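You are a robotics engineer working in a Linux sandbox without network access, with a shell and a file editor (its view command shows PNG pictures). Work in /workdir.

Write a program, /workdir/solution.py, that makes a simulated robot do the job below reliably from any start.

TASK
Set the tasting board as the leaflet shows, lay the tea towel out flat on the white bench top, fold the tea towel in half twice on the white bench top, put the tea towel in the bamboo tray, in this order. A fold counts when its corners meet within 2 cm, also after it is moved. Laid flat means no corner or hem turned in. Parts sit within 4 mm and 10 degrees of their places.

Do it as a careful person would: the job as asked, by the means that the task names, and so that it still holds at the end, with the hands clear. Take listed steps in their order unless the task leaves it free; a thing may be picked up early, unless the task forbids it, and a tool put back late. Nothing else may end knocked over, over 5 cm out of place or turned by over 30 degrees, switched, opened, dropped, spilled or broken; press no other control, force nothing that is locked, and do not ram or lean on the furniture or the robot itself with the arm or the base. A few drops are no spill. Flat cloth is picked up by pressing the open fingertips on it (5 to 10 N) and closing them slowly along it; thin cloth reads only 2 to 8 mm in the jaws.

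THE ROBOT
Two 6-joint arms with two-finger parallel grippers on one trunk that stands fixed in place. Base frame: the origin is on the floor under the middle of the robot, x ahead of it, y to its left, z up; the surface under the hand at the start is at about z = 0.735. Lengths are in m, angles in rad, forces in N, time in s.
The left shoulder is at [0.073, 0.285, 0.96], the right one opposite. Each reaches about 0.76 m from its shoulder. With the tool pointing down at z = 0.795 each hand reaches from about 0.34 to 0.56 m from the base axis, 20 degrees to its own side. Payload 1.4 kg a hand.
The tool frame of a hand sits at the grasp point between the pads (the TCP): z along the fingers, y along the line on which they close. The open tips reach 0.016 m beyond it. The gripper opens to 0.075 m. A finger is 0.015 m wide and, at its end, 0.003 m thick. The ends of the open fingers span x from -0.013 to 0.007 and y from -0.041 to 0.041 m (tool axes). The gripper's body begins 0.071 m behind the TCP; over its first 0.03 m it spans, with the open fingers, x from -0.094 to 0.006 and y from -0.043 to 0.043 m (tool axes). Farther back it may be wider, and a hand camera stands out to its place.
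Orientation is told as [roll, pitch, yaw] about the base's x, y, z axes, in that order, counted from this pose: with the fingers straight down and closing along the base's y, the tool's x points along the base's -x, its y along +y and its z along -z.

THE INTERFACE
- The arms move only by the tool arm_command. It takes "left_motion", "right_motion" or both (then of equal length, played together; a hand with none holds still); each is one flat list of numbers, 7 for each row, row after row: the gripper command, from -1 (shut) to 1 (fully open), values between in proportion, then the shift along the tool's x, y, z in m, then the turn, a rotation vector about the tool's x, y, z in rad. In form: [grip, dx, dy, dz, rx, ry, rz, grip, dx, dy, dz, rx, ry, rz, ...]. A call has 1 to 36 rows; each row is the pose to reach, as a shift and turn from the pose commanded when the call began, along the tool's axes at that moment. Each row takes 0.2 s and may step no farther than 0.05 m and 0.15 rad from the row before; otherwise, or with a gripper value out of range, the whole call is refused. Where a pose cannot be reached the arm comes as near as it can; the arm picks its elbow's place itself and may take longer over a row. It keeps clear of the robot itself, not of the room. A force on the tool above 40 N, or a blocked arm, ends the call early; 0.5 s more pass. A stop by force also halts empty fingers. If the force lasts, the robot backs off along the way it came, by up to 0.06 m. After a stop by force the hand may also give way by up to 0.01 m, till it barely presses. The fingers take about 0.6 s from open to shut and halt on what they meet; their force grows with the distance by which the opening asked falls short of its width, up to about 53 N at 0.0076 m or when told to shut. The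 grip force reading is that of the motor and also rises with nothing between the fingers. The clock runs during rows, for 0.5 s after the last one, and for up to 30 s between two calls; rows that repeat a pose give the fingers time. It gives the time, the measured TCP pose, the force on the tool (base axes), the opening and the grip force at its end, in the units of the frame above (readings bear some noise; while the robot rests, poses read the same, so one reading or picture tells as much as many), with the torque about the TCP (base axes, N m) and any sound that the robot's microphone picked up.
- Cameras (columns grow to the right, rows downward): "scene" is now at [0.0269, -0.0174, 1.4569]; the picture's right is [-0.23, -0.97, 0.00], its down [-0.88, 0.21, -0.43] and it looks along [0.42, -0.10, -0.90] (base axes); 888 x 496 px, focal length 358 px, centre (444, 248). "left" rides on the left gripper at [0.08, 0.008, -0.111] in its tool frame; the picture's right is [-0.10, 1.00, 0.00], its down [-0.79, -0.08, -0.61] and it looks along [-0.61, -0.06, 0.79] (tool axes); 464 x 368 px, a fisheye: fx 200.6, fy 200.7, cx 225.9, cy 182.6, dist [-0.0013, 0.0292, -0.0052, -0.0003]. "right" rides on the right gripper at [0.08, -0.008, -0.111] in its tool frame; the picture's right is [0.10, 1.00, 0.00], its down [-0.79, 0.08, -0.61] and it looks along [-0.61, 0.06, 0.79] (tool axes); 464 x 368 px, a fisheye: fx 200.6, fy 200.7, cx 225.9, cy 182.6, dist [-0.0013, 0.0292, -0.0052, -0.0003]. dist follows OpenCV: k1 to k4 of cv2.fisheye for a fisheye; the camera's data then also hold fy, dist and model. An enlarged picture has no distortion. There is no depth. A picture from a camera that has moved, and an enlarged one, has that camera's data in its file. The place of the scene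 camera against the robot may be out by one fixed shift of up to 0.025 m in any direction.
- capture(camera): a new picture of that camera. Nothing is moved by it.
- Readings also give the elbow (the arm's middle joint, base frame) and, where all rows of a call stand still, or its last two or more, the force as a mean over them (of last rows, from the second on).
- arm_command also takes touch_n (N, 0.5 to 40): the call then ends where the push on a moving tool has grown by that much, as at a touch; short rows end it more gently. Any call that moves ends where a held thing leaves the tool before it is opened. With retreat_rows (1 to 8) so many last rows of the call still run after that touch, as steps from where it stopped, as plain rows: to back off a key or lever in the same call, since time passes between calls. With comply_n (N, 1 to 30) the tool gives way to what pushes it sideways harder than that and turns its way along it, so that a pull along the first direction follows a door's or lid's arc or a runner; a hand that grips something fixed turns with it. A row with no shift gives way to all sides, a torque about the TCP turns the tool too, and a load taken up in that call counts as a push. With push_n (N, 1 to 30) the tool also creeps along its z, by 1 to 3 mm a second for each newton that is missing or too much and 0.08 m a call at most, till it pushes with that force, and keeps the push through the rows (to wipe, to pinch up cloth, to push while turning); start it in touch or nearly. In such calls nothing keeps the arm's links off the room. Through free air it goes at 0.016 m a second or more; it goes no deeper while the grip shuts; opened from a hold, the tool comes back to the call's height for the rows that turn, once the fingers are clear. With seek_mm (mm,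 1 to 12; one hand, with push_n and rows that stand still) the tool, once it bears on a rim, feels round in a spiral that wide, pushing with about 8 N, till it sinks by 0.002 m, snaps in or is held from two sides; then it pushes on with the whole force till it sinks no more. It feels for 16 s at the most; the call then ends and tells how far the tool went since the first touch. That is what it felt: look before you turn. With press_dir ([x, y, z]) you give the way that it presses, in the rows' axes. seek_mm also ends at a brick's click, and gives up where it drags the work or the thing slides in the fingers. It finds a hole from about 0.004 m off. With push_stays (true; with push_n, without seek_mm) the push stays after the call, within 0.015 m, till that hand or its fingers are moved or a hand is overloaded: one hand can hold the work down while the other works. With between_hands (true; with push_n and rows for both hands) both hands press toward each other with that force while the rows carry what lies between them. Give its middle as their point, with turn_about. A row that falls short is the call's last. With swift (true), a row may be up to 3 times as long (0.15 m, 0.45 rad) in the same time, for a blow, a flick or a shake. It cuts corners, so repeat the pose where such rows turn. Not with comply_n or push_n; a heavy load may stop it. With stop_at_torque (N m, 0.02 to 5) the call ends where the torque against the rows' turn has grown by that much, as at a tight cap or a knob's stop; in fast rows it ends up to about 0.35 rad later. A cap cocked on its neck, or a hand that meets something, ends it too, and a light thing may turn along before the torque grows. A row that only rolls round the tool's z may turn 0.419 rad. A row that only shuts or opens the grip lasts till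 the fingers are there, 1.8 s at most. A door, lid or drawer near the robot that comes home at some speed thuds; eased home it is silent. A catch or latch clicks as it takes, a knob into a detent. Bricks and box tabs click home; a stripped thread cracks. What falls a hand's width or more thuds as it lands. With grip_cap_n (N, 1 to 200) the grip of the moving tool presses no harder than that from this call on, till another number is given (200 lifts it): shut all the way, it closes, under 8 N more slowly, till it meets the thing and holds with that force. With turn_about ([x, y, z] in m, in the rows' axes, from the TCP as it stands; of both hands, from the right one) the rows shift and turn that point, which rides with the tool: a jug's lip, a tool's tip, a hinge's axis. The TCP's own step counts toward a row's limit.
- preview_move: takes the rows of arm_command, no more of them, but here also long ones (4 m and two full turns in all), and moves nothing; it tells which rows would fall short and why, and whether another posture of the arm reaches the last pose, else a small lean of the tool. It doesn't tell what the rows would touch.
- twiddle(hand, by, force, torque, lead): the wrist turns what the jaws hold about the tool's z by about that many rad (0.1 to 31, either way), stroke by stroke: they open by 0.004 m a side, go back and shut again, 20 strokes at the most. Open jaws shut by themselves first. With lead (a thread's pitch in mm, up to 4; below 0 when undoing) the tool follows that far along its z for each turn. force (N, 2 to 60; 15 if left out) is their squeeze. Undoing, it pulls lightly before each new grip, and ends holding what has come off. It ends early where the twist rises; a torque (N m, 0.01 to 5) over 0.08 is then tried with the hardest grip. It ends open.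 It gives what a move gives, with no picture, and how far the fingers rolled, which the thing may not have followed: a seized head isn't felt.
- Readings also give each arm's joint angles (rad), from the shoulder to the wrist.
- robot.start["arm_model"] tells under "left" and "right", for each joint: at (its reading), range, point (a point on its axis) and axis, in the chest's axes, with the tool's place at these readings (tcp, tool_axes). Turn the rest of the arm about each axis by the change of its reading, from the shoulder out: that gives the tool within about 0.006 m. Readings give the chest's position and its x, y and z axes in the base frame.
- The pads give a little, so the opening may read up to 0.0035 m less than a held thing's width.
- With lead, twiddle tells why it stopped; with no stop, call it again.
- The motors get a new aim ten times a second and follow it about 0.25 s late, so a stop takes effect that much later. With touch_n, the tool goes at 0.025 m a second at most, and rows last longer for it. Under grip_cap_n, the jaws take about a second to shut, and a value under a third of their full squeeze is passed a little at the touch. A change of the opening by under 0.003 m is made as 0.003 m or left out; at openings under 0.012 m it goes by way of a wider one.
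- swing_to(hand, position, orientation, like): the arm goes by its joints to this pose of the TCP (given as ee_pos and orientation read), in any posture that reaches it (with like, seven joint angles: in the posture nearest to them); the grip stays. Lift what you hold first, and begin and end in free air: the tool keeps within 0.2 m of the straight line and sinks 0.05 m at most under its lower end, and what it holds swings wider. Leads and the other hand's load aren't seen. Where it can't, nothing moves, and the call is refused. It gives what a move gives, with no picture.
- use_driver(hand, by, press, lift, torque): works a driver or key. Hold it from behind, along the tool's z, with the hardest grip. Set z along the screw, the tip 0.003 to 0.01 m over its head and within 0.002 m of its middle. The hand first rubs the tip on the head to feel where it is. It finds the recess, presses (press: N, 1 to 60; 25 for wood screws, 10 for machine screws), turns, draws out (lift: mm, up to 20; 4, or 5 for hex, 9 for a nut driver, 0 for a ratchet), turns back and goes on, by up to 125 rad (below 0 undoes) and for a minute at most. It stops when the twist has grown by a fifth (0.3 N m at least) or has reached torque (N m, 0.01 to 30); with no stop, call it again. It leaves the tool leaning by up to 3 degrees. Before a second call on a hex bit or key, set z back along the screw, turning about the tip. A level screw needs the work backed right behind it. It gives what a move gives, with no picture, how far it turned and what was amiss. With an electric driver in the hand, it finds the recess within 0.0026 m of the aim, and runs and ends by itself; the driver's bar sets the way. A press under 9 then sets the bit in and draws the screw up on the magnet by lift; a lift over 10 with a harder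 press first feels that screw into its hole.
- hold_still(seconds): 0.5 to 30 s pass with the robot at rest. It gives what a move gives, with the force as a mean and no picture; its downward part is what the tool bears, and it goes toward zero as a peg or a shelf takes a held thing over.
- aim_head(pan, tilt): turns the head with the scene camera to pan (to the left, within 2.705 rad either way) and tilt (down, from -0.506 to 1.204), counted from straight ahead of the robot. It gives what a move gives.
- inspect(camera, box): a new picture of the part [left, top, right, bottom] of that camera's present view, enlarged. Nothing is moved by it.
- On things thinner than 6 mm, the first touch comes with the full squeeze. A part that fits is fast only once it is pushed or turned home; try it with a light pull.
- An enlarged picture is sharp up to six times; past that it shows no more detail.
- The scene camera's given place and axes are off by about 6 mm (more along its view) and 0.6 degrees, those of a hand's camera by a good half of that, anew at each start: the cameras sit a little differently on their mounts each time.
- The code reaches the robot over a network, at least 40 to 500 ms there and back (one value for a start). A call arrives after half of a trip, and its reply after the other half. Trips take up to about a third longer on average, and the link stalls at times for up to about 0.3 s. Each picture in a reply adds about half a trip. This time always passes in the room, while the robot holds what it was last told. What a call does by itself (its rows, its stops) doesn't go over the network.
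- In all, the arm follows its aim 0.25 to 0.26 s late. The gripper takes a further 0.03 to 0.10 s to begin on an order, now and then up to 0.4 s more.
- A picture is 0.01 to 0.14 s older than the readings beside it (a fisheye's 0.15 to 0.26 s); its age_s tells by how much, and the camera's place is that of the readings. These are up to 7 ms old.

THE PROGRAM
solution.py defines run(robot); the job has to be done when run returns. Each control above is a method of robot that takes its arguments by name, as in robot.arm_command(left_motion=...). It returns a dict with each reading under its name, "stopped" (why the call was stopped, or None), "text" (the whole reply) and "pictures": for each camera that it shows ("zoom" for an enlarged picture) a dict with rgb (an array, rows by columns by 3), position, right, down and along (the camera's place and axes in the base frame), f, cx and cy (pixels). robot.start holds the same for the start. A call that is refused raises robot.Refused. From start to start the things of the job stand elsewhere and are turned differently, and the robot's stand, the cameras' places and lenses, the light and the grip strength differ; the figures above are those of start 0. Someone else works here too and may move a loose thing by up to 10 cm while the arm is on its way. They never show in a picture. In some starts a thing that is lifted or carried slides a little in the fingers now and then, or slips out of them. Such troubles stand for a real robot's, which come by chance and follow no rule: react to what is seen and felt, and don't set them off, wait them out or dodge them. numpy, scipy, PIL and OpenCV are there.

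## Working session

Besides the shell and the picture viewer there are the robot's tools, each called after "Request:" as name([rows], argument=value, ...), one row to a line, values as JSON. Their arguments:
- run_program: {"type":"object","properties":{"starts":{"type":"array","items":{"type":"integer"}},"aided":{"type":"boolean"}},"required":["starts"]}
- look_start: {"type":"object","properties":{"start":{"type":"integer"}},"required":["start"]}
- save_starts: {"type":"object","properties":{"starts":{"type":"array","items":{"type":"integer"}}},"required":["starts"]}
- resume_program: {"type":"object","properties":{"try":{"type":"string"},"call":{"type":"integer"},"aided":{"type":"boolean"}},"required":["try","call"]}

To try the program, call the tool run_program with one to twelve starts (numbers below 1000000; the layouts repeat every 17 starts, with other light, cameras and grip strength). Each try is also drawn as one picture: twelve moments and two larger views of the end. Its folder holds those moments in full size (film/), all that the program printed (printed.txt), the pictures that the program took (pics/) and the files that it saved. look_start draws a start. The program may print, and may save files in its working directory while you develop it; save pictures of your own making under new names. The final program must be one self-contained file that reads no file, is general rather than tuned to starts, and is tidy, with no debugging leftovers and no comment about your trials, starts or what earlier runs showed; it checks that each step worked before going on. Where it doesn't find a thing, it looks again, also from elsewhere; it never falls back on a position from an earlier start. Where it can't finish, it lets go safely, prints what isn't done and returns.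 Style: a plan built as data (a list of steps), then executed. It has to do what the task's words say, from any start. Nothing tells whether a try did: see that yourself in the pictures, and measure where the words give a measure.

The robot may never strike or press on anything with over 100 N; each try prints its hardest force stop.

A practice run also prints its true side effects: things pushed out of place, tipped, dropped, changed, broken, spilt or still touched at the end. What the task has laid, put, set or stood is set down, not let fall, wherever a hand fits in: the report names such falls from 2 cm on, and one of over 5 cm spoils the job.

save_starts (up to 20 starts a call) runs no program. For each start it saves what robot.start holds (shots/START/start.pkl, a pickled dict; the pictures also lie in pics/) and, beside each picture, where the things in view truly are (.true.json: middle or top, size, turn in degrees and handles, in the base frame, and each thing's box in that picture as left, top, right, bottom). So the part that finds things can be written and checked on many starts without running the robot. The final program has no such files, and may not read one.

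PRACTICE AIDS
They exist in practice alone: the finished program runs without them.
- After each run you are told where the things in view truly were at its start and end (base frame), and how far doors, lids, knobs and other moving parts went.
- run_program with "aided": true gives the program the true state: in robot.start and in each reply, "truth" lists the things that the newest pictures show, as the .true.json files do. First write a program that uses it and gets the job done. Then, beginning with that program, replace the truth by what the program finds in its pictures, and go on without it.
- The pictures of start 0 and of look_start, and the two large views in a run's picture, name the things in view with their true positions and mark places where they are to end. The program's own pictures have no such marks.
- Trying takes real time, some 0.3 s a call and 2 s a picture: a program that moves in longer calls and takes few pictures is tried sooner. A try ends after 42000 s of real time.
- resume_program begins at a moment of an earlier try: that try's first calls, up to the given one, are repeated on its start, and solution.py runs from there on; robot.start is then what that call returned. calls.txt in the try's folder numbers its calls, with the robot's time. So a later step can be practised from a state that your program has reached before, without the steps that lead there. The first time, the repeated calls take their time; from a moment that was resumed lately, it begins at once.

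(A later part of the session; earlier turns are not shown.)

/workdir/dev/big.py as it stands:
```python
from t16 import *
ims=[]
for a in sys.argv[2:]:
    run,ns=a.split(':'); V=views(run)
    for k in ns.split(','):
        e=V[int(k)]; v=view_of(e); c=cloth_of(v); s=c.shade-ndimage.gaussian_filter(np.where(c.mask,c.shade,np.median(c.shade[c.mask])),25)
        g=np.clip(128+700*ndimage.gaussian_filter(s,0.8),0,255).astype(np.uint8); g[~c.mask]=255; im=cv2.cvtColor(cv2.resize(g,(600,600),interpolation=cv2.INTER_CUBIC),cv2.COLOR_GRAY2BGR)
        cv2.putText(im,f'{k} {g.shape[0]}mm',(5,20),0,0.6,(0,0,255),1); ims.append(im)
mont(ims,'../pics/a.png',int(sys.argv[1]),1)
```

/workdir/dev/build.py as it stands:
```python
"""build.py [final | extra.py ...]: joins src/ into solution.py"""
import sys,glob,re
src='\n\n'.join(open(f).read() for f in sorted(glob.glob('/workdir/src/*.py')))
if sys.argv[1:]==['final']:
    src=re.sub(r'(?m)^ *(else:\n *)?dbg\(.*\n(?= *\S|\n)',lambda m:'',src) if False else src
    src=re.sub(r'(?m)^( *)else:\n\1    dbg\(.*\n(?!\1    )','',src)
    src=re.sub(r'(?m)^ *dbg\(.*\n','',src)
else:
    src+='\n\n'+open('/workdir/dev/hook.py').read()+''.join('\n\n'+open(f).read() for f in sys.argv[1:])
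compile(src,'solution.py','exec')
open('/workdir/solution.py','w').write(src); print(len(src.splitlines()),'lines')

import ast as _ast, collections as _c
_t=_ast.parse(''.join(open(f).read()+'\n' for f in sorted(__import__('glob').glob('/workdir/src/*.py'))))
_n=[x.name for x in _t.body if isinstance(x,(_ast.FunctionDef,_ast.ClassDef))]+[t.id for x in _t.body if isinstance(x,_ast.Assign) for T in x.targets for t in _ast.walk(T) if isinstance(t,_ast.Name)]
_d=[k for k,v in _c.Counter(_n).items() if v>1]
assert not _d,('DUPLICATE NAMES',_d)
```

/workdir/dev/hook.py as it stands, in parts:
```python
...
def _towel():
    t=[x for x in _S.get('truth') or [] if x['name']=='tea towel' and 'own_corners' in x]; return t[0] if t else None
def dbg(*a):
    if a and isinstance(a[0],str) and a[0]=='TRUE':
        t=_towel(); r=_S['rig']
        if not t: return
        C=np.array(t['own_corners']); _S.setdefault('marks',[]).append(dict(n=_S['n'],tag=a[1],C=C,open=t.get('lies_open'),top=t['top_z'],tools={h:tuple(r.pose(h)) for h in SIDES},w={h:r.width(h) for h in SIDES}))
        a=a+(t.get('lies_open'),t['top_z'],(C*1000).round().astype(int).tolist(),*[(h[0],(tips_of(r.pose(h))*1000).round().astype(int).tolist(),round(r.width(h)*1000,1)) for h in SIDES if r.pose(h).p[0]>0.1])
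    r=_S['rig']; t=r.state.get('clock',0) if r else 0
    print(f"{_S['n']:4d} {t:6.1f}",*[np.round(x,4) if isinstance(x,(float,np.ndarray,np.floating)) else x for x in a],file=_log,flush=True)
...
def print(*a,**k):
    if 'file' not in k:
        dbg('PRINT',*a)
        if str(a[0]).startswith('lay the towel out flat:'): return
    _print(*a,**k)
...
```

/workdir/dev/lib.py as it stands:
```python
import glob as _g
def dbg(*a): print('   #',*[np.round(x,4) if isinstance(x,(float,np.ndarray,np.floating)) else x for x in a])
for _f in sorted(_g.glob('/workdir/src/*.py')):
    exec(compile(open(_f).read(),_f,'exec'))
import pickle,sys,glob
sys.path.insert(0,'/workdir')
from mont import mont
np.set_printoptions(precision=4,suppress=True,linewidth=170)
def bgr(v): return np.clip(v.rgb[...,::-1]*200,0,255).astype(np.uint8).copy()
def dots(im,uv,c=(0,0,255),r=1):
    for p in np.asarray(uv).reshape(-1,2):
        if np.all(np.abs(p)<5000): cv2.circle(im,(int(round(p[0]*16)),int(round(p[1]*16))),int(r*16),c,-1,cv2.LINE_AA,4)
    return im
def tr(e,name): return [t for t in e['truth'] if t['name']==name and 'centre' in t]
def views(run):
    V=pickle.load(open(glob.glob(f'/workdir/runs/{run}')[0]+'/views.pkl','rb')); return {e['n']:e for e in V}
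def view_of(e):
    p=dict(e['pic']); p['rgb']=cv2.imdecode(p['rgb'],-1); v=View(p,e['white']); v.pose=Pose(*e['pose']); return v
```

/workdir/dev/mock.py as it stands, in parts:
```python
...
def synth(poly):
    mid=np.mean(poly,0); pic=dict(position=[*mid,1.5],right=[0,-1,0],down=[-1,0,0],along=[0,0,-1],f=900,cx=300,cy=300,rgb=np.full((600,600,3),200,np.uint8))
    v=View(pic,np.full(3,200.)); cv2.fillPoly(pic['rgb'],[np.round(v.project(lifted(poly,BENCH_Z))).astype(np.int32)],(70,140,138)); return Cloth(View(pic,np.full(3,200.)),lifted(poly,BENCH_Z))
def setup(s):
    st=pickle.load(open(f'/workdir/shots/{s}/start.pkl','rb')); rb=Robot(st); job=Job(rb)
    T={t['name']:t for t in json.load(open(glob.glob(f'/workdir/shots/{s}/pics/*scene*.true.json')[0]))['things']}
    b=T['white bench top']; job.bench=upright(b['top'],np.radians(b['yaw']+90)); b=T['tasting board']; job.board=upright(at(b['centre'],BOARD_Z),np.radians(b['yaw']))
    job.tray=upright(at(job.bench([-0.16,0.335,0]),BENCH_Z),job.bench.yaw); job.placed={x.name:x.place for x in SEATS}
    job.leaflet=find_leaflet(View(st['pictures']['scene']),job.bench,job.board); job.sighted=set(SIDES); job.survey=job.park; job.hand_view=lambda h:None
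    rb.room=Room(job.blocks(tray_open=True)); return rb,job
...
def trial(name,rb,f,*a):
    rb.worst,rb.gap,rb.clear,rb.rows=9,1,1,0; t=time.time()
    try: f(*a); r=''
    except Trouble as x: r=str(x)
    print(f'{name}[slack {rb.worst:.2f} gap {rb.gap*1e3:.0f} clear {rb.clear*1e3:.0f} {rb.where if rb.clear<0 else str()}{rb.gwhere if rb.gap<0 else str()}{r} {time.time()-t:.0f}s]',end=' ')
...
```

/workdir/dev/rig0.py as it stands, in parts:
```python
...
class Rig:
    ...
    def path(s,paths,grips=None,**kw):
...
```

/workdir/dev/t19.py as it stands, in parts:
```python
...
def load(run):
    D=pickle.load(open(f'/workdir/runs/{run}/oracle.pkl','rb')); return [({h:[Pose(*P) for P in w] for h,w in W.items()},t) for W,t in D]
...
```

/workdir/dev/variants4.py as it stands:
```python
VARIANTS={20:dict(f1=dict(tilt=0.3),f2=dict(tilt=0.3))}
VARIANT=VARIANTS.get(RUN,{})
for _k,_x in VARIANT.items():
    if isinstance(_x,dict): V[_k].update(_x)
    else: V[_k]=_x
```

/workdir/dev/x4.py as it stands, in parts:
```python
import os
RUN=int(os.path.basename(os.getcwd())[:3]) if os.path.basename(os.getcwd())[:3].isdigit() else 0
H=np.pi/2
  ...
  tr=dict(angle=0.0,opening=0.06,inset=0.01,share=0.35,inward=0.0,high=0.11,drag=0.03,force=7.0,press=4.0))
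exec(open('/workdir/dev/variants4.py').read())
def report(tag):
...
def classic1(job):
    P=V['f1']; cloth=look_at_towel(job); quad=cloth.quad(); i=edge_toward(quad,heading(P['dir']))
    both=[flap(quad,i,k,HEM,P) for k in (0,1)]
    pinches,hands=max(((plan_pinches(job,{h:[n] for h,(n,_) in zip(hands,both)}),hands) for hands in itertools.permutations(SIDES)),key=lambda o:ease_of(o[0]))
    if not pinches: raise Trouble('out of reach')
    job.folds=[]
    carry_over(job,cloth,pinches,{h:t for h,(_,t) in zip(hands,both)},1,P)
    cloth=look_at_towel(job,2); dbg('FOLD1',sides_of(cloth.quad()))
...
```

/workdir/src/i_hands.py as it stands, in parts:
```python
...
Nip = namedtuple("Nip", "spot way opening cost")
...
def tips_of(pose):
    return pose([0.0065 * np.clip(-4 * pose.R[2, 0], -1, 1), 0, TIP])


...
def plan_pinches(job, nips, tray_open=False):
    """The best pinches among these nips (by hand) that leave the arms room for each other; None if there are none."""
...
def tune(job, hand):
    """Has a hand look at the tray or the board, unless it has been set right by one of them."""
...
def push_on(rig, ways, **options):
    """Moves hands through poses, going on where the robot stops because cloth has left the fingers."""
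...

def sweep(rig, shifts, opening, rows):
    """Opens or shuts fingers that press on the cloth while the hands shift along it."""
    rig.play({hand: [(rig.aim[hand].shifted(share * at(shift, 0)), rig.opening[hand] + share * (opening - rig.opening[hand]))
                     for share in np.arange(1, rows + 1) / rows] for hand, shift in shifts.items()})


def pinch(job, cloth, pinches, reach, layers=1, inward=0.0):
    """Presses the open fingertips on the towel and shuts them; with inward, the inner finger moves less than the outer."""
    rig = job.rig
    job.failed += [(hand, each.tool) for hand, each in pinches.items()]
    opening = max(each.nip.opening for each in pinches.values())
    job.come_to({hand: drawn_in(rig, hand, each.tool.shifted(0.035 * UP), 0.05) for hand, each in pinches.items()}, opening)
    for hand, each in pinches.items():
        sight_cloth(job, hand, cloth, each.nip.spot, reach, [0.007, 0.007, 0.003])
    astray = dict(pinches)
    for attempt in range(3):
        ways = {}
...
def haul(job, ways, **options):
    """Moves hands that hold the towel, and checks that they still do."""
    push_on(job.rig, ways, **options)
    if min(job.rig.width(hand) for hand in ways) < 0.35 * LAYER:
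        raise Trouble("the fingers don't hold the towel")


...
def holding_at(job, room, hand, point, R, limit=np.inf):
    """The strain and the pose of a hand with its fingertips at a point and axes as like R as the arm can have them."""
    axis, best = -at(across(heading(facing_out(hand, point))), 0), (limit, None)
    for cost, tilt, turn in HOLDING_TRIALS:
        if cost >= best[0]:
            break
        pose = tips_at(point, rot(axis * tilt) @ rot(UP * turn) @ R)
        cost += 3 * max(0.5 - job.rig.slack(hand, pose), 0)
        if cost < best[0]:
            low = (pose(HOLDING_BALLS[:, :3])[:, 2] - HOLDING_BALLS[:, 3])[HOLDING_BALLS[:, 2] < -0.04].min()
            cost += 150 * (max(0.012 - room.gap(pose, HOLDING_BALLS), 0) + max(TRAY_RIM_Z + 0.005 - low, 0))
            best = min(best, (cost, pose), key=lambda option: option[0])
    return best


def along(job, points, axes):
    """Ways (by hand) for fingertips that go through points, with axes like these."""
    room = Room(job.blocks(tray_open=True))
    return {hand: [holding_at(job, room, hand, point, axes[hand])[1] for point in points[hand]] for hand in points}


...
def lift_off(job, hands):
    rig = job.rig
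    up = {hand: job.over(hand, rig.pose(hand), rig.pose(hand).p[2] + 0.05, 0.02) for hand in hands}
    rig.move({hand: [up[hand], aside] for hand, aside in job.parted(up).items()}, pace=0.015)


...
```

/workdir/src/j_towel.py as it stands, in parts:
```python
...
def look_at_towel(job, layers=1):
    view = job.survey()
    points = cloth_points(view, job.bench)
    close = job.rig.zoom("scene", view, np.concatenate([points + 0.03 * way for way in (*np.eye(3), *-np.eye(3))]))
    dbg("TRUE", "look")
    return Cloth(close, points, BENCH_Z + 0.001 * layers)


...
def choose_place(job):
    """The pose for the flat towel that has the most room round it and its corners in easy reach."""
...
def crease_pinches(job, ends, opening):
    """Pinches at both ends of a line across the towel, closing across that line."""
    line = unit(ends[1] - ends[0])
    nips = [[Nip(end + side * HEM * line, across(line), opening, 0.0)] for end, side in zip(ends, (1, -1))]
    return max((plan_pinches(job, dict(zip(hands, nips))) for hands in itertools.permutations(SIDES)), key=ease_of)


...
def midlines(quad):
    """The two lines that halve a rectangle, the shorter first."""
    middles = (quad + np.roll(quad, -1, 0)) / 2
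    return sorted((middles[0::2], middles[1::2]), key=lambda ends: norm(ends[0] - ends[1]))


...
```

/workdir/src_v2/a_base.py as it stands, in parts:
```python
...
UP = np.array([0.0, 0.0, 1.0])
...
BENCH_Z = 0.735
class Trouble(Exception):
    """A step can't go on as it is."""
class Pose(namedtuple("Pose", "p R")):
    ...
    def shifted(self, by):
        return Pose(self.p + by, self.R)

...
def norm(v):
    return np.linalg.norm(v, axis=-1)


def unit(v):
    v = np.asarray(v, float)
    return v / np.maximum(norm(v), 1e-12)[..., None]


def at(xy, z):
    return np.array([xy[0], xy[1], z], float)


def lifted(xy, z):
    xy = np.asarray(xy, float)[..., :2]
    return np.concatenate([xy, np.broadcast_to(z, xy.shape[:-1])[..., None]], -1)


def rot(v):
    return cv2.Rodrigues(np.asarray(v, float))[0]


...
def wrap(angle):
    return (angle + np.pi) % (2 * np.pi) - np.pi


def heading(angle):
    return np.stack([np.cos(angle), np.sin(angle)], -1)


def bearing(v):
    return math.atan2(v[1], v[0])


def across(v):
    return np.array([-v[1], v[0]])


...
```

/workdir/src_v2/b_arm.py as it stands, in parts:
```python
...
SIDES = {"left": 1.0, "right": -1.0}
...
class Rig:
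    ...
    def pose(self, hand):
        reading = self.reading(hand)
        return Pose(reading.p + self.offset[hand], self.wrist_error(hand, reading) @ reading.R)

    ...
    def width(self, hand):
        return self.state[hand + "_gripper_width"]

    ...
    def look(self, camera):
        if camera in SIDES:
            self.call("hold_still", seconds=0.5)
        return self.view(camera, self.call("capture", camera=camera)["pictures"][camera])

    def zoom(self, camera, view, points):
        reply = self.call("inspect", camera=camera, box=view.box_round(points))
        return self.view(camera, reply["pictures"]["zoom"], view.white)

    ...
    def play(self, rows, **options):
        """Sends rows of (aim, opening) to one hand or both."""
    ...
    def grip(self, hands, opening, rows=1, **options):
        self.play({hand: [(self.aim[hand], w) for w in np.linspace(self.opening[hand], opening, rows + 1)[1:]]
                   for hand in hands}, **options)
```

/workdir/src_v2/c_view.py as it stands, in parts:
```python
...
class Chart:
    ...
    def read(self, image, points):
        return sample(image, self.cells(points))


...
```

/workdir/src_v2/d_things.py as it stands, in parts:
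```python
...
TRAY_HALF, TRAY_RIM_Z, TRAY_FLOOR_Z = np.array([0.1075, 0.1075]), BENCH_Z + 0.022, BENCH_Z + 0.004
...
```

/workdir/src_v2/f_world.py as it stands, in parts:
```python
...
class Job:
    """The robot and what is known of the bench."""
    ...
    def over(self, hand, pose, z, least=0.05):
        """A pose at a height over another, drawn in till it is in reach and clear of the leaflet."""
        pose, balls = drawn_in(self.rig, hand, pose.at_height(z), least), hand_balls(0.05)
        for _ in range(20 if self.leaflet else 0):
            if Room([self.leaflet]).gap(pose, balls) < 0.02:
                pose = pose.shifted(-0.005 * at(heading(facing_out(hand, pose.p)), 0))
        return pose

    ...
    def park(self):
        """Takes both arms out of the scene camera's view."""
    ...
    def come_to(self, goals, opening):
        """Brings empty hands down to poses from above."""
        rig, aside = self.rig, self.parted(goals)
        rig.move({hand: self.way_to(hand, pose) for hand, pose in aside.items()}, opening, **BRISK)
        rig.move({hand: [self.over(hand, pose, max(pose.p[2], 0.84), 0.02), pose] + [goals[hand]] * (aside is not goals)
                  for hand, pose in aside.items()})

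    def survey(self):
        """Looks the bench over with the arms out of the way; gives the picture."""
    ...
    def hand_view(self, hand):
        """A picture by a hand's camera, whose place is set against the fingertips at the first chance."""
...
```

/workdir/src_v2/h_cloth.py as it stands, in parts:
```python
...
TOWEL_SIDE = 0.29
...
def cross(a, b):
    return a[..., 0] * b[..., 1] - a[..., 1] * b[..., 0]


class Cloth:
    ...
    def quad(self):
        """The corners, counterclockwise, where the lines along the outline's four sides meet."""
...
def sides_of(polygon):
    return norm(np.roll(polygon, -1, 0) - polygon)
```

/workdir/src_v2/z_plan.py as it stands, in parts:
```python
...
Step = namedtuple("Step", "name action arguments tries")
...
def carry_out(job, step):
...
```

```bash
cd /workdir/dev; python3 big.py 5 018_start190:425,456,481,511,595 016_start184:662,692,723 018_start198:508,643; python3 -c "
import cv2; im=cv2.imread('../pics/a.png'); cv2.imwrite('../pics/a.png',cv2.resize(im,None,fx=0.62,fy=0.62,interpolation=cv2.INTER_AREA))"; for n in 425 456 481 511 595; do grep -E "^ *$n .*TRUE look" ../runs/018_start190/dbg.txt | cut -c1-140; done;  for n in 662 692 723; do grep -E "^ *$n .*TRUE look" ../runs/016_start184/dbg.txt | cut -c1-140; done; cat ../runs/019_start198/pics/737_scene.json | head -5; python3 -c "
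import json,glob
for t in json.load(open(glob.glob('/workdir/shots/3/pics/*scene*.true.json')[0]))['things']:
    if 'towel' in t['name']: print(t)"
```

```text
 425  568.2 TRUE look 0.96 0.75 [[579, -97, 739], [578, 169, 736], [334, 230, 737], [297, -61, 737]]
 456  631.0 TRUE look 0.96 0.749 [[284, -65, 736], [559, -60, 736], [615, 190, 740], [330, 221, 737]]
 481  672.3 TRUE look 0.96 0.752 [[304, -71, 736], [572, -55, 736], [627, 188, 736], [340, 217, 737]]
 511  727.4 TRUE look 0.98 0.747 [[293, -57, 737], [563, -56, 736], [616, 199, 736], [325, 234, 737]]
 595  890.9 TRUE look 0.97 0.748 [[306, -72, 737], [583, -81, 736], [619, 200, 738], [340, 203, 736]]
 662  945.6 TRUE look 0.97 0.748 [[278, 152, 736], [562, 141, 736], [581, -133, 736], [288, -142, 736]]
 692  998.0 TRUE look 0.98 0.745 [[275, 143, 736], [559, 142, 736], [572, -138, 736], [285, -143, 736]]
 723 1052.8 TRUE look 0.97 0.746 [[269, 135, 736], [549, 148, 736], [579, -132, 736], [295, -150, 736]]
{"position": [0.0356, -0.0002, 1.4625], "right": [-0.0016, -1.0, 0.0], "down": [-0.8683, 0.0014, -0.496], "along": [0.496, -0.0008, -0.8683], "f": 362.0, "cx": 444.0, "cy": 248.0, "age_s": 0.037}{'name': 'tea towel', 'centre': [0.555, 0.071, 0.749], 'corners': [[0.659, 0.025, 0.759], [0.573, 0.199, 0.736], [0.483, 0.091, 0.743], [0.565, -0.067, 0.736]], 'top_z': 0.783, 'own_corners': [[0.573, 0.199, 0.736], [0.509, 0.095, 0.736], [0.577, -0.025, 0.736], [0.617, 0.094, 0.736]], 'lies_open': 0.35, 'box': [417, 236, 494, 287]}
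```

View /workdir/pics/a.png

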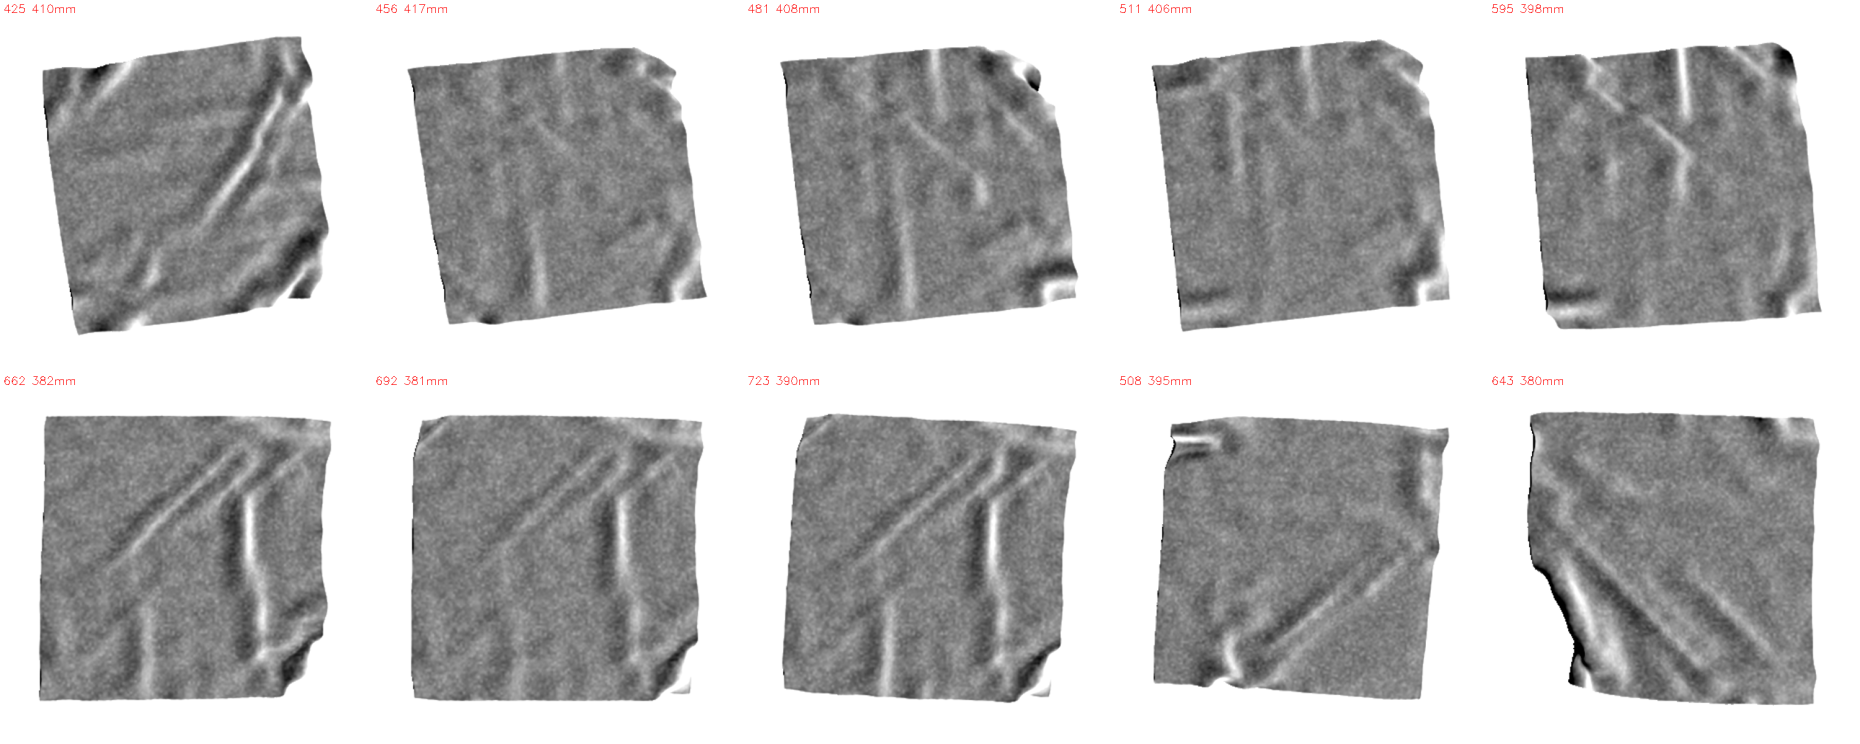

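```bash
cd /workdir/dev
python3 - <<'E'
import re
s=open('../src/i_hands.py').read()
s=s.replace("max(TRAY_RIM_Z + 0.005 - low, 0)","max(BENCH_Z + 0.014 - low, 0)")
old=s[s.index("def sweep("):s.index("def pinch(job")]
new='''def sweep(rig, shifts, opening, rows):
    """Opens or shuts fingers that press on the cloth while the hands shift along it."""
    starts, done = {hand: (rig.aim[hand], rig.opening[hand]) for hand in shifts}, 0
    for _ in range(4):
        try:
            return rig.play({hand: [(aim.shifted(share * at(shifts[hand], 0)), width + share * (opening - width))
                                    for share in np.arange(done + 1, rows + 1) / rows] for hand, (aim, width) in starts.items()})
        except Stopped as stop:
            if "left the" not in str(stop):
                raise
        share = min((rig.width(hand) - width) / (opening - width) for hand, (_, width) in starts.items())
        done = int(np.clip(share * rows, done, rows - 1))
    raise Trouble("the cloth keeps catching on the fingers")


'''
open('../src/i_hands.py','w').write(s.replace(old,new))
E
cat > x5.py <<'E'
import os
RUN=int(os.path.basename(os.getcwd())[:3]) if os.path.basename(os.getcwd())[:3].isdigit() else 0
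H=np.pi/2
V=dict(force=7.0,rows=12,aim=0.005,press=5.0,back=0.0,
  f1=dict(dir=np.pi,opening=0.05,tilt=0.8,end=0.005,drag=0.03,force=7.0,goal=0.39,iron=0,hang=0.025,open=0.012,out=0.045),
  f2=dict(dir=H,opening=0.055,tilt=0.8,end=0.007,drag=0.03,force=7.0,share=0.3,iron=0,hang=0.04,open=0.014,out=0.045,keep=False),
  tr=dict(high=0.05,tilt=0.8,open=0.03,end=0.007,deeper=0.0,low=0.001))
exec(open('/workdir/dev/variants4.py').read())
def report(tag):
    t=_towel()
    if t:
        C=np.array(t['own_corners']); print(tag,t.get('lies_open'),t['top_z'],(np.sort(norm(C[:,None]-C)[np.triu_indices(4,1)])*1000).round().astype(int))
def pics(job,hands):
    for hand in hands: dbg('pic',hand,job.hand_view(hand) and 0)
def go_held(job,pinches,start,stages,pace=0.02):
    """stages: point, turn, tilt vector"""
    ways={h:[] for h in pinches}
    for point,turn,tilt in stages:
        spin=rot(UP*turn)
        step=along(job,{h:[point+spin@at(e.nip.spot-start[:2],0)] for h,e in pinches.items()},{h:rot(tilt)@spin@e.tool.R for h,e in pinches.items()})
        ways={h:w+step[h] for h,w in ways.items()}
    haul(job,ways,pace=pace)
def slip_out(job,hands,u,P):
    rig=job.rig
    go={h:rig.pose(h).R[:,1]*np.clip(rig.pose(h).R[2,1]/0.2,-1,1)*P['open']/2 for h in hands}
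    push_on(rig,{h:[rig.pose(h).shifted(go[h])] for h in hands},opening=P['open'],pace=0.004)
    rig.grip(hands,P['open'],rows=3); dbg('TRUE','opened')
    push_on(rig,{h:[job.over(h,rig.pose(h).shifted(P['out']*u),rig.pose(h).p[2]+0.006,0.02)] for h in hands},pace=0.01)
    dbg('TRUE','out'); pics(job,hands)
def crease_fold(job,cloth,pinches,ends,layers,goal,turn,u,P):
    V['force']=P['force']; start=at(np.mean([e.nip.spot for e in pinches.values()],0),BENCH_Z)
    L=TOWEL_SIDE/2-P['opening']/2; axis=np.cross(UP,u); o=np.zeros(3); t=axis*P['tilt']
    pinch(job,cloth,pinches,0.2,layers)
    top=start+UP*(L+P['hang'])
    go_held(job,pinches,start,[(start+(top-start)*k,0,o) for k in (0.3,0.65,1)]); dbg('TRUE','hung'); pics(job,pinches)
    goal=at(goal,BENCH_Z); D=P['drag']
    pts=[goal-b*u+z*UP for b,z in ((L+D+0.04,L+P['hang']),(L+D+0.02,L+0.004),(L+D-0.03,L-0.03),(0.45*L+D,0.45*L),(0.12*L+D,0.1*L+P['end']),(D*0.8,P['end']+0.002),(0,P['end']))]
    go_held(job,pinches,start,[(top+(pts[0]-top)*k,turn*k,o) for k in (0.33,0.66,1)])
    job.rig.grip(pinches,0.0,rows=3)
    go_held(job,pinches,start,[(p,turn,t*k) for p,k in zip(pts[1:],(0.1,0.3,0.75,1,1,1))],pace=0.015); dbg('TRUE','laid'); pics(job,pinches)
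    dbg('axes',*[job.rig.pose(h).R[:,2].round(2).tolist() for h in pinches])
    job.grasp={h:job.rig.pose(h) for h in pinches}
    job.folds=[(rot(UP*turn)@at(f,0))[:2] for f in job.folds]+[-u[:2]]
    if not P.get('keep'): slip_out(job,pinches,u,P)
def iron(job,hand,spots,way):
    for spot in spots:
        p=plan_pinches(job,{hand:[Nip(spot,way,0.04,0.0)]})
        if not p: continue
        tool=p[hand].tool
        if norm(job.rig.pose(hand).p-tool.p)>0.12: job.come_to({hand:tool.shifted(0.04*UP)},0.04)
        push_on(job.rig,{hand:[tool.shifted(0.04*UP),tool.shifted(0.002*UP)]},pace=0.012,force=-7*UP)
        push_on(job.rig,{hand:[tool.shifted(0.04*UP)]}); dbg('TRUE','ironed')
def fold1(job):
    P=V['f1']; cloth=look_at_towel(job); quad=cloth.quad()
    ends=max(midlines(quad),key=lambda e:abs(unit(e[1]-e[0])@across(heading(P['dir']))))
    pinches=crease_pinches(job,ends,P['opening'])
    if not pinches: raise Trouble('out of reach')
    u=across(unit(ends[1]-ends[0])); u=at(u*np.sign(u@heading(P['dir'])),0); job.folds=[]
    goal=[P['goal'],np.mean(ends,0)[1]+P.get('dy',0)]
    crease_fold(job,cloth,pinches,ends,1,goal,0.0,u,P); lift_off(job,pinches)
    cloth=look_at_towel(job,2); dbg('FOLD1',sides_of(cloth.quad()))
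    if P['iron']:
        report('before iron'); q=cloth.quad(); i=int(np.argmax((q+np.roll(q,-1,0))@u[:2])); a,b=q[i],q[(i+1)%4]
        iron(job,'left',[a+(b-a)*k-0.008*u[:2] for k in np.linspace(0.1,0.9,P['iron'])],unit(b-a)); look_at_towel(job,2)
def fold2(job):
    P=V['f2']; cloth=look_at_towel(job,2); quad=cloth.quad()
    if not job.folds: job.folds=[-heading(V['f1']['dir'])]
    ends=midlines(quad)[0]; line=unit(ends[1]-ends[0]); line=line*np.sign(line@job.folds[0])
    hem=max(ends,key=lambda e:e@line); spot=hem-P['share']*TOWEL_SIDE/2*line
    pinches=plan_pinches(job,{'left':[Nip(spot,across(line),P['opening'],0.0)]})
    if not pinches: raise Trouble('out of reach')
    u=across(line); u=at(u*np.sign(u@heading(P['dir'])),0)
    x=job.tray.p[0]+(0.5-P['share'])*TOWEL_SIDE/2*line[0]
    goal=[x,job.tray.p[1]-TRAY_HALF[1]-0.125]; job.side=(0.5-P['share'])*TOWEL_SIDE/2*line
    crease_fold(job,cloth,pinches,ends,2,goal,0.0,u,P); job.pinches=pinches
    dbg('pic','scene',job.rig.zoom('scene',job.rig.look('scene'),at(goal,BENCH_Z)-0.05*u+0.14*np.concatenate([np.eye(3),-np.eye(3)])) and 0); dbg('TRUE','look2')
def tray(job):
    P=V['tr']; rig=job.rig; hand='left'; pose=job.grasp[hand]; u=-at(job.folds[-1],0)
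    if not V['f2']['keep']:
        side=pose.R[:,1]*np.sign(pose.R[2,1]); low=pose.shifted(UP*(BENCH_Z+P['low']-tips_of(pose)[2])+P['deeper']*-u); wide=low.shifted(side*P['open']/2)
        push_on(rig,{hand:[wide.shifted(0.04*u+0.004*UP),wide.shifted(0.035*u),wide.shifted(-0.005*u)]},opening=None,pace=0.01) if rig.grip([hand],P['open'],rows=2) is None else 0
        dbg('TRUE','round'); pics(job,[hand])
        push_on(rig,{hand:[low.shifted(0.003*UP)]},opening=0.0,pace=0.003); rig.grip([hand],0.0,rows=3); dbg('TRUE','shut'); pics(job,[hand])
    pinches=job.pinches; start=at(pinches[hand].nip.spot,BENCH_Z); now=tips_of(rig.pose(hand)); t=np.cross(UP,u)*P['tilt']
    way=max((at(heading(job.tray.yaw+k*H),0) for k in range(4)),key=lambda w:w@u); turn=wrap(bearing(way)-bearing(u)); t2=rot(UP*turn)@t
    goal=at(job.tray.p[:2]+job.side,TRAY_FLOOR_Z+P['end'])+way*(TOWEL_SIDE/4-V['f2']['opening']/2+0.004)
    rim=at(goal-0.17*way,BENCH_Z+P['high'])
    go_held(job,pinches,start,[(now+(rim-now)*[0.4,0.4,0.7],turn/2,(t+t2)/2),(rim,turn,t2),(rim+0.09*way,turn,t2)],pace=0.012); dbg('TRUE','rim'); pics(job,[hand])
    go_held(job,pinches,start,[(goal-0.03*way+0.015*UP,turn,t2),(goal,turn,t2)],pace=0.012); dbg('TRUE','laid'); pics(job,[hand])
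    slip_out(job,pinches,unit(way+0.6*UP),dict(V['f2'],out=0.0)); push_on(rig,{hand:[rig.pose(hand).shifted(0.02*way+0.012*UP),rig.pose(hand).shifted(0.035*way+0.04*UP)]},pace=0.01)
    lift_off(job,pinches); look_at_towel(job,4)
def main(robot):
    job=Job(robot); dbg('V',RUN,V); print('run',RUN,VARIANT)
    job.survey()
    for hand in V.get('hands',SIDES):
        for _ in range(2):
            with contextlib.suppress(Trouble): tune(job,hand)
    job.place=choose_place(job)
    for action in [globals()[n] for n in V.get('steps',('fold1','fold2','tray'))]:
        dbg('STEP',action.__name__)
        ok=carry_out(job,Step(action.__name__,action,(),1)); report(action.__name__)
        if not ok: break
E
cat > mock4.py <<'E'
import mock,lib,sys
from mock import *
lib.dbg=lambda *a:None; lib._towel=lambda:None
src=open('x5.py').read()
for s in [int(a) for a in sys.argv[2:]]:
  for run in [int(a) for a in sys.argv[1].split(',')]:
    exec(src.replace("RUN=int(",f"RUN={run} or int("),lib.__dict__); W=lib.V
    rb,job=setup(s%17); job.park(); job.place=P=choose_place(job); print(s,run,P.p[:2],round(P.yaw,1),end=' ')
    job.rig.zoom=job.rig.look=lambda *a:None
    h=TOWEL_SIDE/2; rect=lambda x0,x1,y0,y1:synth(P(lifted([[x0,y0],[x1,y0],[x1,y1],[x0,y1]],0))[:,:2])
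    def seq(c): lib.look_at_towel=lambda job,l=1:(job.park(),c)[1]
    seq(rect(-h,h,-h,h)); trial('f1',rb,lib.fold1,job); print([p.R[:,2].round(2) for p in getattr(job,'grasp',{}).values()],end=' ')
    if job.folds:
        x=W['f1']['goal']-P.p[0]-0.025*job.folds[0][0]; x=sorted([x,x+h*job.folds[0][0]]); seq(rect(*x,-h,h)); trial('f2',rb,lib.fold2,job); print([p.R[:,2].round(2) for p in job.grasp.values()],end=' ')
    if len(job.folds)==2: trial('tray',rb,lib.tray,job)
    print()
E
sed -i 's/^VARIANTS=.*/VARIANTS={2:dict(f1=dict(dir=0,goal=0.42))}/' variants4.py; python3 mock4.py 1,2 11 14
```

```text
11 1 [0.45  0.025] 0.0 f1[slack 0.54 gap 10 clear 12  0s] [array([ 0.72,  0.12, -0.68]), array([ 0.72, -0.12, -0.68])] f2[slack 0.38 gap 381 clear 17  0s] [array([ 0.11, -0.71, -0.69])] tray[slack 0.08 gap 528 clear 10  0s] 
11 2 [0.45  0.025] 0.0 f1[slack 0.54 gap 10 clear 12  0s] [array([ 0.72,  0.12, -0.68]), array([ 0.72, -0.12, -0.68])] f2[slack 0.38 gap 381 clear 17  0s] [array([ 0.11, -0.71, -0.69])] tray[slack 0.08 gap 528 clear 10  0s] 
14 1 [0.41  0.085] 0.0 f1[slack 9.00 gap 1000 clear 1000 out of reach 0s] [] 
14 2 [0.41  0.085] 0.0 f1[slack 9.00 gap 1000 clear 1000 out of reach 0s] [] 
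```

```bash
cd /workdir/dev; sed -i 's/src.replace("RUN=int(",f"RUN={run} or int(")/src.replace("H=np.pi",f"RUN={run};H=np.pi")/' mock4.py; python3 mock4.py 2 11; python3 build.py x5.py
```

```text
11 2 [0.45  0.025] 0.0 f1[slack 0.00 gap 28 clear 17  0s] [array([-0.47,  0.24, -0.85]), array([-0.45, -0.21, -0.87])] f2[slack 0.57 gap 365 clear 13  0s] [array([-0.02, -0.72, -0.7 ])] tray[slack 1.22 gap 521 clear 9  0s] 
2452 lines
```

Request:
resume_program(try="018_start198", call=677, aided=true)

```text
start 198: the program ran to its end; ended at 1242 s after 130 calls; force stops 0; side effects: none; picture: runs/021_start198/film.png
truly, at the start (base frame, m): tasting board middle [0.561, -0.282, 0.743], turned 75.0 degrees; clay teapot middle [0.396, -0.295, 0.759], turned -88.0 degrees; teapot lid middle [0.477, -0.469, 0.748], turned -117.0 degrees; tasting cup middle [0.311, -0.306, 0.752], turned 6.0 degrees; tasting cup middle [0.36, -0.142, 0.752], turned 50.0 degrees; tasting cup middle [0.314, -0.404, 0.752], turned 152.0 degrees; tea towel middle [0.496, 0.007, 0.751], its own corners [[0.495, 0.127, 0.736], [0.472, 0.019, 0.736], [0.547, -0.096, 0.736], [0.538, 0.072, 0.736]], 30% lying open; white bench top top [0.62, -0.01, 0.735], turned -90.0 degrees; bamboo tray top [0.46, 0.325, 0.739], turned -90.0 degrees; bamboo tray middle [0.46, 0.325, 0.746], turned -90.0 degrees; dosing cup middle [0.47, -0.85, 0.754], turned -90.0 degrees; dosing cup middle [0.54, -0.86, 0.754], turned -90.0 degrees
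truly, at the end (base frame, m): tasting board middle [0.561, -0.282, 0.743], turned 75.0 degrees; clay teapot middle [0.527, -0.273, 0.769], turned 75.0 degrees; teapot lid middle [0.528, -0.273, 0.799], turned -53.0 degrees; tasting cup middle [0.618, -0.23, 0.762], turned 156.0 degrees; tasting cup middle [0.601, -0.294, 0.762], turned 44.0 degrees; tasting cup middle [0.583, -0.357, 0.762], turned -173.0 degrees; tea towel middle [0.47, 0.321, 0.754], its own corners [[0.563, 0.301, 0.74], [0.51, 0.185, 0.742], [0.522, 0.363, 0.74], [0.485, 0.254, 0.744]], 26% lying open; white bench top top [0.62, -0.01, 0.735], turned -90.0 degrees; bamboo tray top [0.46, 0.325, 0.739], turned -90.0 degrees
run 21 {}
fold1 0.5 0.76 [ 12  15 285 286 291 293]
fold2 0.29 0.786 [ 79  93 135 188 212 289]
tray 0.26 0.792 [ 73  74  91 115 128 178]
real 408 clock 1237.8 calls 130
```

```bash
cd /workdir/dev; cat > brief.sh <<'E'
#!/bin/bash
grep -E "TRUE|STEP|axes|STOP|Trace|Error" ../runs/$1*/dbg.txt | sed -e 's/TRUE //' -e 's/, / /g' | awk '{$2="";print}' | cut -c1-170
grep " pic " ../runs/$1*/dbg.txt | awk '{printf "%s%s ",$1,substr($4,1,1)}'; echo
E
chmod +x brief.sh; ./brief.sh 021
```

```text
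13  STEP fold1
20  look 0.98 0.748 [[597 -120 736] [311 -110 736] [315 183 737] [599 165 736]]
37  pressed 0.98 0.747 [[597 -120 736] [311 -110 736] [313 182 737] [600 167 736]] ('l' [461 168 737] 50.7) ('r' [453 -115 738] 48.9)
39  shut 0.82 0.753 [[571 -122 736] [336 -114 736] [330 180 736] [572 171 736]] ('l' [458 169 737] 2.3) ('r' [454 -116 737] 2.1)
40  lifted 0.81 0.767 [[572 -119 736] [333 -113 736] [330 179 736] [570 172 736]] ('l' [460 171 753] 2.3) ('r' [450 -118 747] 2.1)
41  hung 0.12 0.894 [[463 -106 736] [449 -111 751] [473 180 750] [479 172 765]] ('l' [461 168 882] 2.3) ('r' [454 -116 872] 2.1)
48  laid 0.49 0.753 [[514 -112 736] [498 -118 736] [517 175 738] [505 175 741]] ('l' [392 170 739] 2.1) ('r' [388 -114 738] 2.1)
52  axes [0.72 -0.01 -0.69] [0.71 -0.11 -0.7]
54  opened 0.49 0.763 [[513 -111 736] [499 -117 736] [518 175 738] [506 174 741]] ('l' [402 173 747] 12.5) ('r' [391 -116 741] 11.7)
55  out 0.5 0.758 [[513 -111 736] [499 -117 736] [518 175 738] [506 174 741]] ('l' [378 170 752] 12.5) ('r' [375 -95 742] 11.7)
67  look 0.5 0.76 [[513 -111 736] [499 -117 736] [518 175 738] [506 174 741]]
67  STEP fold2
73  look 0.5 0.76 [[513 -111 736] [499 -117 736] [518 175 738] [506 174 741]]
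83  pressed 0.5 0.76 [[513 -111 736] [499 -117 736] [518 175 738] [506 174 741]] ('l' [476 27 739] 54.3)
84  STOP stopped in row 11 (left hand): the held thing left the tool; the commanded pose ('l' [0.482 0.02 0.756] [0.7 -0.9 0.9]) ('r' [0.055 -0.563 0.977] [0.1 -0.3 0.3])
86  shut 0.46 0.764 [[521 -90 736] [508 -98 736] [517 179 738] [513 161 741]] ('l' [478 20 738] 1.8)
87  lifted 0.46 0.765 [[521 -87 736] [509 -96 736] [518 179 738] [514 160 741]] ('l' [474 22 745] 1.8)
88  hung 0.29 0.898 [[531 32 782] [506 -98 736] [516 179 740] [515 47 750]] ('l' [475 27 887] 1.8)
93  laid 0.28 0.782 [[558 3 736] [488 -113 741] [500 168 744] [472 -35 737]] ('l' [498 98 738] 1.8)
95  axes [0.2 -0.7 -0.69]
97  opened 0.29 0.785 [[558 -1 736] [489 -113 739] [493 172 744] [473 -37 739]] ('l' [495 95 741] 14.0)
98  out 0.29 0.786 [[563 30 736] [498 -88 739] [485 202 743] [480 -11 739]] ('l' [497 143 744] 14.0)
102  look2 0.29 0.786 [[563 30 736] [498 -88 739] [485 201 743] [480 -11 739]] ('l' [497 143 744] 14.0)
102  STEP tray
104  round 0.28 0.787 [[559 13 736] [494 -99 738] [516 145 739] [474 -25 739]] ('l' [496 84 746] 29.9)
108  shut 0.28 0.787 [[558 18 736] [489 -96 739] [520 147 739] [472 -19 738]] ('l' [499 97 742] 3.6)
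111  rim 0.26 0.814 [[569 233 758] [511 112 737] [524 312 746] [484 188 747]] ('l' [500 297 785] 3.6)
114  laid 0.25 0.791 [[563 299 740] [510 182 752] [528 362 740] [486 258 744]] ('l' [500 374 752] 3.6)
118  opened 0.26 0.792 [[563 299 740] [510 184 744] [525 362 741] [485 255 744]] ('l' [497 369 752] 13.8)
119  out 0.26 0.792 [[563 300 740] [510 184 743] [523 362 742] [485 254 744]] ('l' [494 368 756] 13.8)
130  look 0.26 0.792 [[563 301 740] [510 185 742] [522 363 740] [485 254 744]]
43r 45l 50r 52l 57r 59l 90l 95l 100l 102s 106l 110l 113l 116l 121l 
```

```bash
cd /workdir/dev; python3 - <<'E'
import pickle,glob,numpy as np,re
np.set_printoptions(linewidth=200)
for d in sorted(glob.glob('/workdir/runs/018_*')+glob.glob('/workdir/runs/02[1]_*')):
    L=open(d+'/dbg.txt').read().split('\n'); M=pickle.load(open(d+'/marks.pkl','rb'))
    steps=[(int(l.split()[0]),l.split('STEP ')[1]) for l in L if ' STEP ' in l]
    for i,m in enumerate(M):
        st=[s for n,s in steps if n<=m['n']]
        if m['tag']=='pressed' and st and st[-1] in('fold the towel in half again','put the towel in the tray','fold2','fold the towel in half','fold1'):
            F=[re.findall(r'\[([-\d., ]+)\]$',l)[0].split(',')[-1] for l in L if ' pressed ' in l and 'TRUE' not in l and m['n']-3<=int(l.split()[0])<=m['n']]
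            nxt={x['tag']:x for x in M[i+1:i+6][::-1]}
            h=min(m['w'],key=lambda h:-m['tools'][h][0][0]) 
            if 'hung' in nxt and 'shut' in nxt:
                print(d[-9:],st[-1][-8:],m['open'],'F',F,'w',[round(x['w'][h]*1e3,1) for x in (m,nxt['shut'],nxt['hung'])],'moved',(np.linalg.norm(nxt['shut']['C']-m['C'],axis=1)*1e3).round(),'hung z',(nxt['hung']['C'][:,2]*1e3).round(),nxt['hung']['open'])
E
grep " pressed " ../runs/021*/dbg.txt | grep -v TRUE
```

```text
_start188  in half 0.48 F [' 15.9', ' 10.1'] w [54.3, 4.3, 3.3] moved [24. 14. 14. 14.] hung z [736. 824. 841. 827.] 0.21
_start188 lf again 0.34 F [' 9.0', ' 10.3'] w [68.5, 5.2, 2.4] moved [ 1. 43. 58. 24.] hung z [739. 746. 768. 831.] 0.22
_start188 lf again 0.26 F [' 9.3'] w [69.7, 7.3, 6.7] moved [36.  7. 12. 31.] hung z [736. 868. 833. 851.] 0.14
_start188 the tray 0.2 F [' 11.8', ' 12.5'] w [69.8, 10.3, 7.4] moved [44.  8. 45. 30.] hung z [783. 871. 863. 843.] 0.11
_start190  in half 0.97 F [' 11.2', ' 12.6'] w [54.0, 2.8, 2.8] moved [26. 24. 11. 23.] hung z [758. 766. 744. 754.] 0.13
_start190 lf again 0.47 F [' 14.1'] w [70.6, 3.4, 3.4] moved [24. 23. 30. 35.] hung z [742. 753. 748. 772.] 0.1
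_start190 the tray 0.27 F [' 13.3', ' 15.7'] w [69.7, 4.2, 3.9] moved [11. 10. 14. 23.] hung z [812. 805. 779. 833.] 0.12
_start191  in half 0.94 F [' 10.8', ' 10.3'] w [65.3, 2.7, 2.7] moved [50. 13. 23. 28.] hung z [752. 738. 772. 758.] 0.12
_start191 lf again 0.51 F [' 12.6'] w [55.0, 9.2, 9.0] moved [25. 17. 18. 21.] hung z [736. 746. 736. 744.] 0.09
_start191 the tray 0.28 F [' 12.7'] w [55.2, 5.9, 5.5] moved [13.  3.  2.  1.] hung z [792. 796. 801. 803.] 0.12
_start192  in half 0.93 F [' 13.0', ' 12.0'] w [44.4, 2.4, 2.4] moved [23. 16.  4.  9.] hung z [764. 770. 742. 743.] 0.18
_start192 lf again 0.43 F [' 10.6', ' 11.9'] w [69.3, 4.9, 2.8] moved [26. 14. 19. 21.] hung z [748. 753. 756. 736.] 0.11
_start192 the tray 0.26 F [' 12.9', ' 12.6'] w [70.0, 8.8, 8.0] moved [18.  5.  6. 12.] hung z [902. 868. 878. 881.] 0.14
_start197  in half 0.71 F [' 11.3', ' 9.3'] w [54.8, 3.5, 1.9] moved [25.  1. 10. 30.] hung z [743. 736. 760. 809.] 0.2
_start197 lf again 0.43 F [' 9.4'] w [46.4, 3.0, 3.0] moved [19. 13. 17. 16.] hung z [754. 757. 749. 768.] 0.11
_start197 the tray 0.25 F [' 7.7'] w [69.1, 4.3, 4.1] moved [ 8. 10. 12. 12.] hung z [852. 832. 804. 875.] 0.13
_start198  in half 0.98 F [' 10.3', ' 9.4'] w [54.6, 2.3, 2.3] moved [24. 17. 23. 19.] hung z [763. 752. 751. 766.] 0.11
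_start198 lf again 0.54 F [' 15.3'] w [59.8, 8.1, 7.8] moved [18. 19. 22. 22.] hung z [736. 745. 736. 736.] 0.11
_start198 the tray 0.27 F [' 12.0'] w [59.8, 3.4, 3.4] moved [ 6. 19. 30.  5.] hung z [782. 835. 835. 786.] 0.14
_start201  in half 0.88 F [' 10.2', ' 9.8'] w [48.2, 2.9, 2.6] moved [39. 35. 22. 24.] hung z [764. 802. 767. 761.] 0.13
_start201 lf again 0.5 F [' 11.3'] w [67.9, 3.8, 3.6] moved [27. 24. 28. 25.] hung z [736. 745. 737. 736.] 0.11
_start201 the tray 0.24 F [' 9.9', ' 10.7'] w [70.3, 6.2, 4.1] moved [23. 22. 14. 12.] hung z [845. 881. 845. 836.] 0.13
_start202  in half 0.76 F [' 8.8', ' 13.6'] w [60.1, 6.5, 2.5] moved [12. 22. 18. 10.] hung z [755. 779. 746. 745.] 0.16
_start202 lf again 0.44 F [' 13.4', ' 13.0'] w [73.6, 6.5, 2.9] moved [ 6. 14. 10. 10.] hung z [736. 766. 736. 736.] 0.15
_start202 the tray 0.25 F [' 11.9', ' 12.2'] w [73.6, 8.3, 7.9] moved [6. 8. 8. 6.] hung z [847. 862. 873. 872.] 0.14
_start198 fold1 0.98 F [' 9.3', ' 10.3'] w [50.7, 2.3, 2.3] moved [26. 25. 17. 28.] hung z [736. 751. 750. 765.] 0.12
_start198 fold2 0.5 F [' 9.6', ' 10.4'] w [54.3, 1.8, 1.8] moved [22. 21.  4. 15.] hung z [782. 736. 740. 750.] 0.29
  29 1085.0 pressed right -0.6892 [-3.271 -3.299  1.687] [3.2, 0.8, 12.8]
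  31 1087.0 pressed left -2.1682 [5.168 0.323 1.758] [-2.5, -0.5, 9.8]
  34 1091.8 pressed left -1.2576 [3.472 6.092 1.099] [0.3, 0.0, 9.3]
  37 1096.5 pressed left -1.1991 [3.659 3.846 0.933] [-0.7, 0.5, 10.3]
  80 1163.6 pressed left -2.367 [6.933 5.035 2.142] [0.8, 1.7, 9.6]
  83 1168.1 pressed left -1.8423 [0.818 1.143 2.653] [0.1, 1.5, 10.4]
```

```bash
cd /workdir/dev; t=$(grep -E "^ *67 .*TRUE look" ../runs/021*/dbg.txt | awk '{print $2}'); grep " $t s" ../runs/021*/calls.txt | head -2
cat > variants4.py <<'E'
_s=dict(steps=('fold2','tray'),hands=('left',))
VARIANTS={22:dict(_s,f2=dict(opening=0.068,force=11,share=0.15)),23:dict(_s,f2=dict(opening=0.068,force=11,share=0.5)),24:dict(_s,f2=dict(opening=0.068,force=11,share=0.32,keep=True))}
VARIANT=VARIANTS.get(RUN,{})
for _k,_x in VARIANT.items():
    if isinstance(_x,dict): V[_k].update(_x)
    else: V[_k]=_x
VARIANT={k:x for k,x in VARIANT.items() if isinstance(x,dict)}
E
python3 build.py x5.py
```

```text
738 1141.7 s arm_command
2452 lines
```

Request:
resume_program(try="021_start198", call=738, aided=true)

```text
start 198: the program ran to its end; ended at 1269 s after 75 calls; force stops 0; side effects: none; picture: runs/022_start198/film.png
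truly, at the start (base frame, m): tasting board middle [0.561, -0.282, 0.743], turned 75.0 degrees; clay teapot middle [0.396, -0.295, 0.759], turned -88.0 degrees; teapot lid middle [0.477, -0.469, 0.748], turned -117.0 degrees; tasting cup middle [0.311, -0.306, 0.752], turned 6.0 degrees; tasting cup middle [0.36, -0.142, 0.752], turned 50.0 degrees; tasting cup middle [0.314, -0.404, 0.752], turned 152.0 degrees; tea towel middle [0.496, 0.007, 0.751], its own corners [[0.495, 0.127, 0.736], [0.472, 0.019, 0.736], [0.547, -0.096, 0.736], [0.538, 0.072, 0.736]], 30% lying open; white bench top top [0.62, -0.01, 0.735], turned -90.0 degrees; bamboo tray top [0.46, 0.325, 0.739], turned -90.0 degrees; bamboo tray middle [0.46, 0.325, 0.746], turned -90.0 degrees; dosing cup middle [0.47, -0.85, 0.754], turned -90.0 degrees; dosing cup middle [0.54, -0.86, 0.754], turned -90.0 degrees
truly, at the end (base frame, m): tasting board middle [0.561, -0.282, 0.743], turned 75.0 degrees; clay teapot middle [0.527, -0.273, 0.769], turned 75.0 degrees; teapot lid middle [0.528, -0.273, 0.799], turned -53.0 degrees; tasting cup middle [0.618, -0.23, 0.762], turned 156.0 degrees; tasting cup middle [0.601, -0.294, 0.762], turned 44.0 degrees; tasting cup middle [0.583, -0.357, 0.762], turned -173.0 degrees; tea towel middle [0.507, 0.296, 0.75], its own corners [[0.618, 0.319, 0.736], [0.534, 0.246, 0.747], [0.588, 0.277, 0.756], [0.571, 0.271, 0.76]], 28% lying open; white bench top top [0.62, -0.01, 0.735], turned -90.0 degrees; bamboo tray top [0.46, 0.325, 0.739], turned -90.0 degrees
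run 22 {'f2': {'opening': 0.068, 'force': 11, 'share': 0.15}}
fold2 0.26 0.765 [ 23  41  44  63  68 107]
tray 0.28 0.777 [ 18  47  55  63  71 112]
real 418 clock 1264.6 calls 75
```

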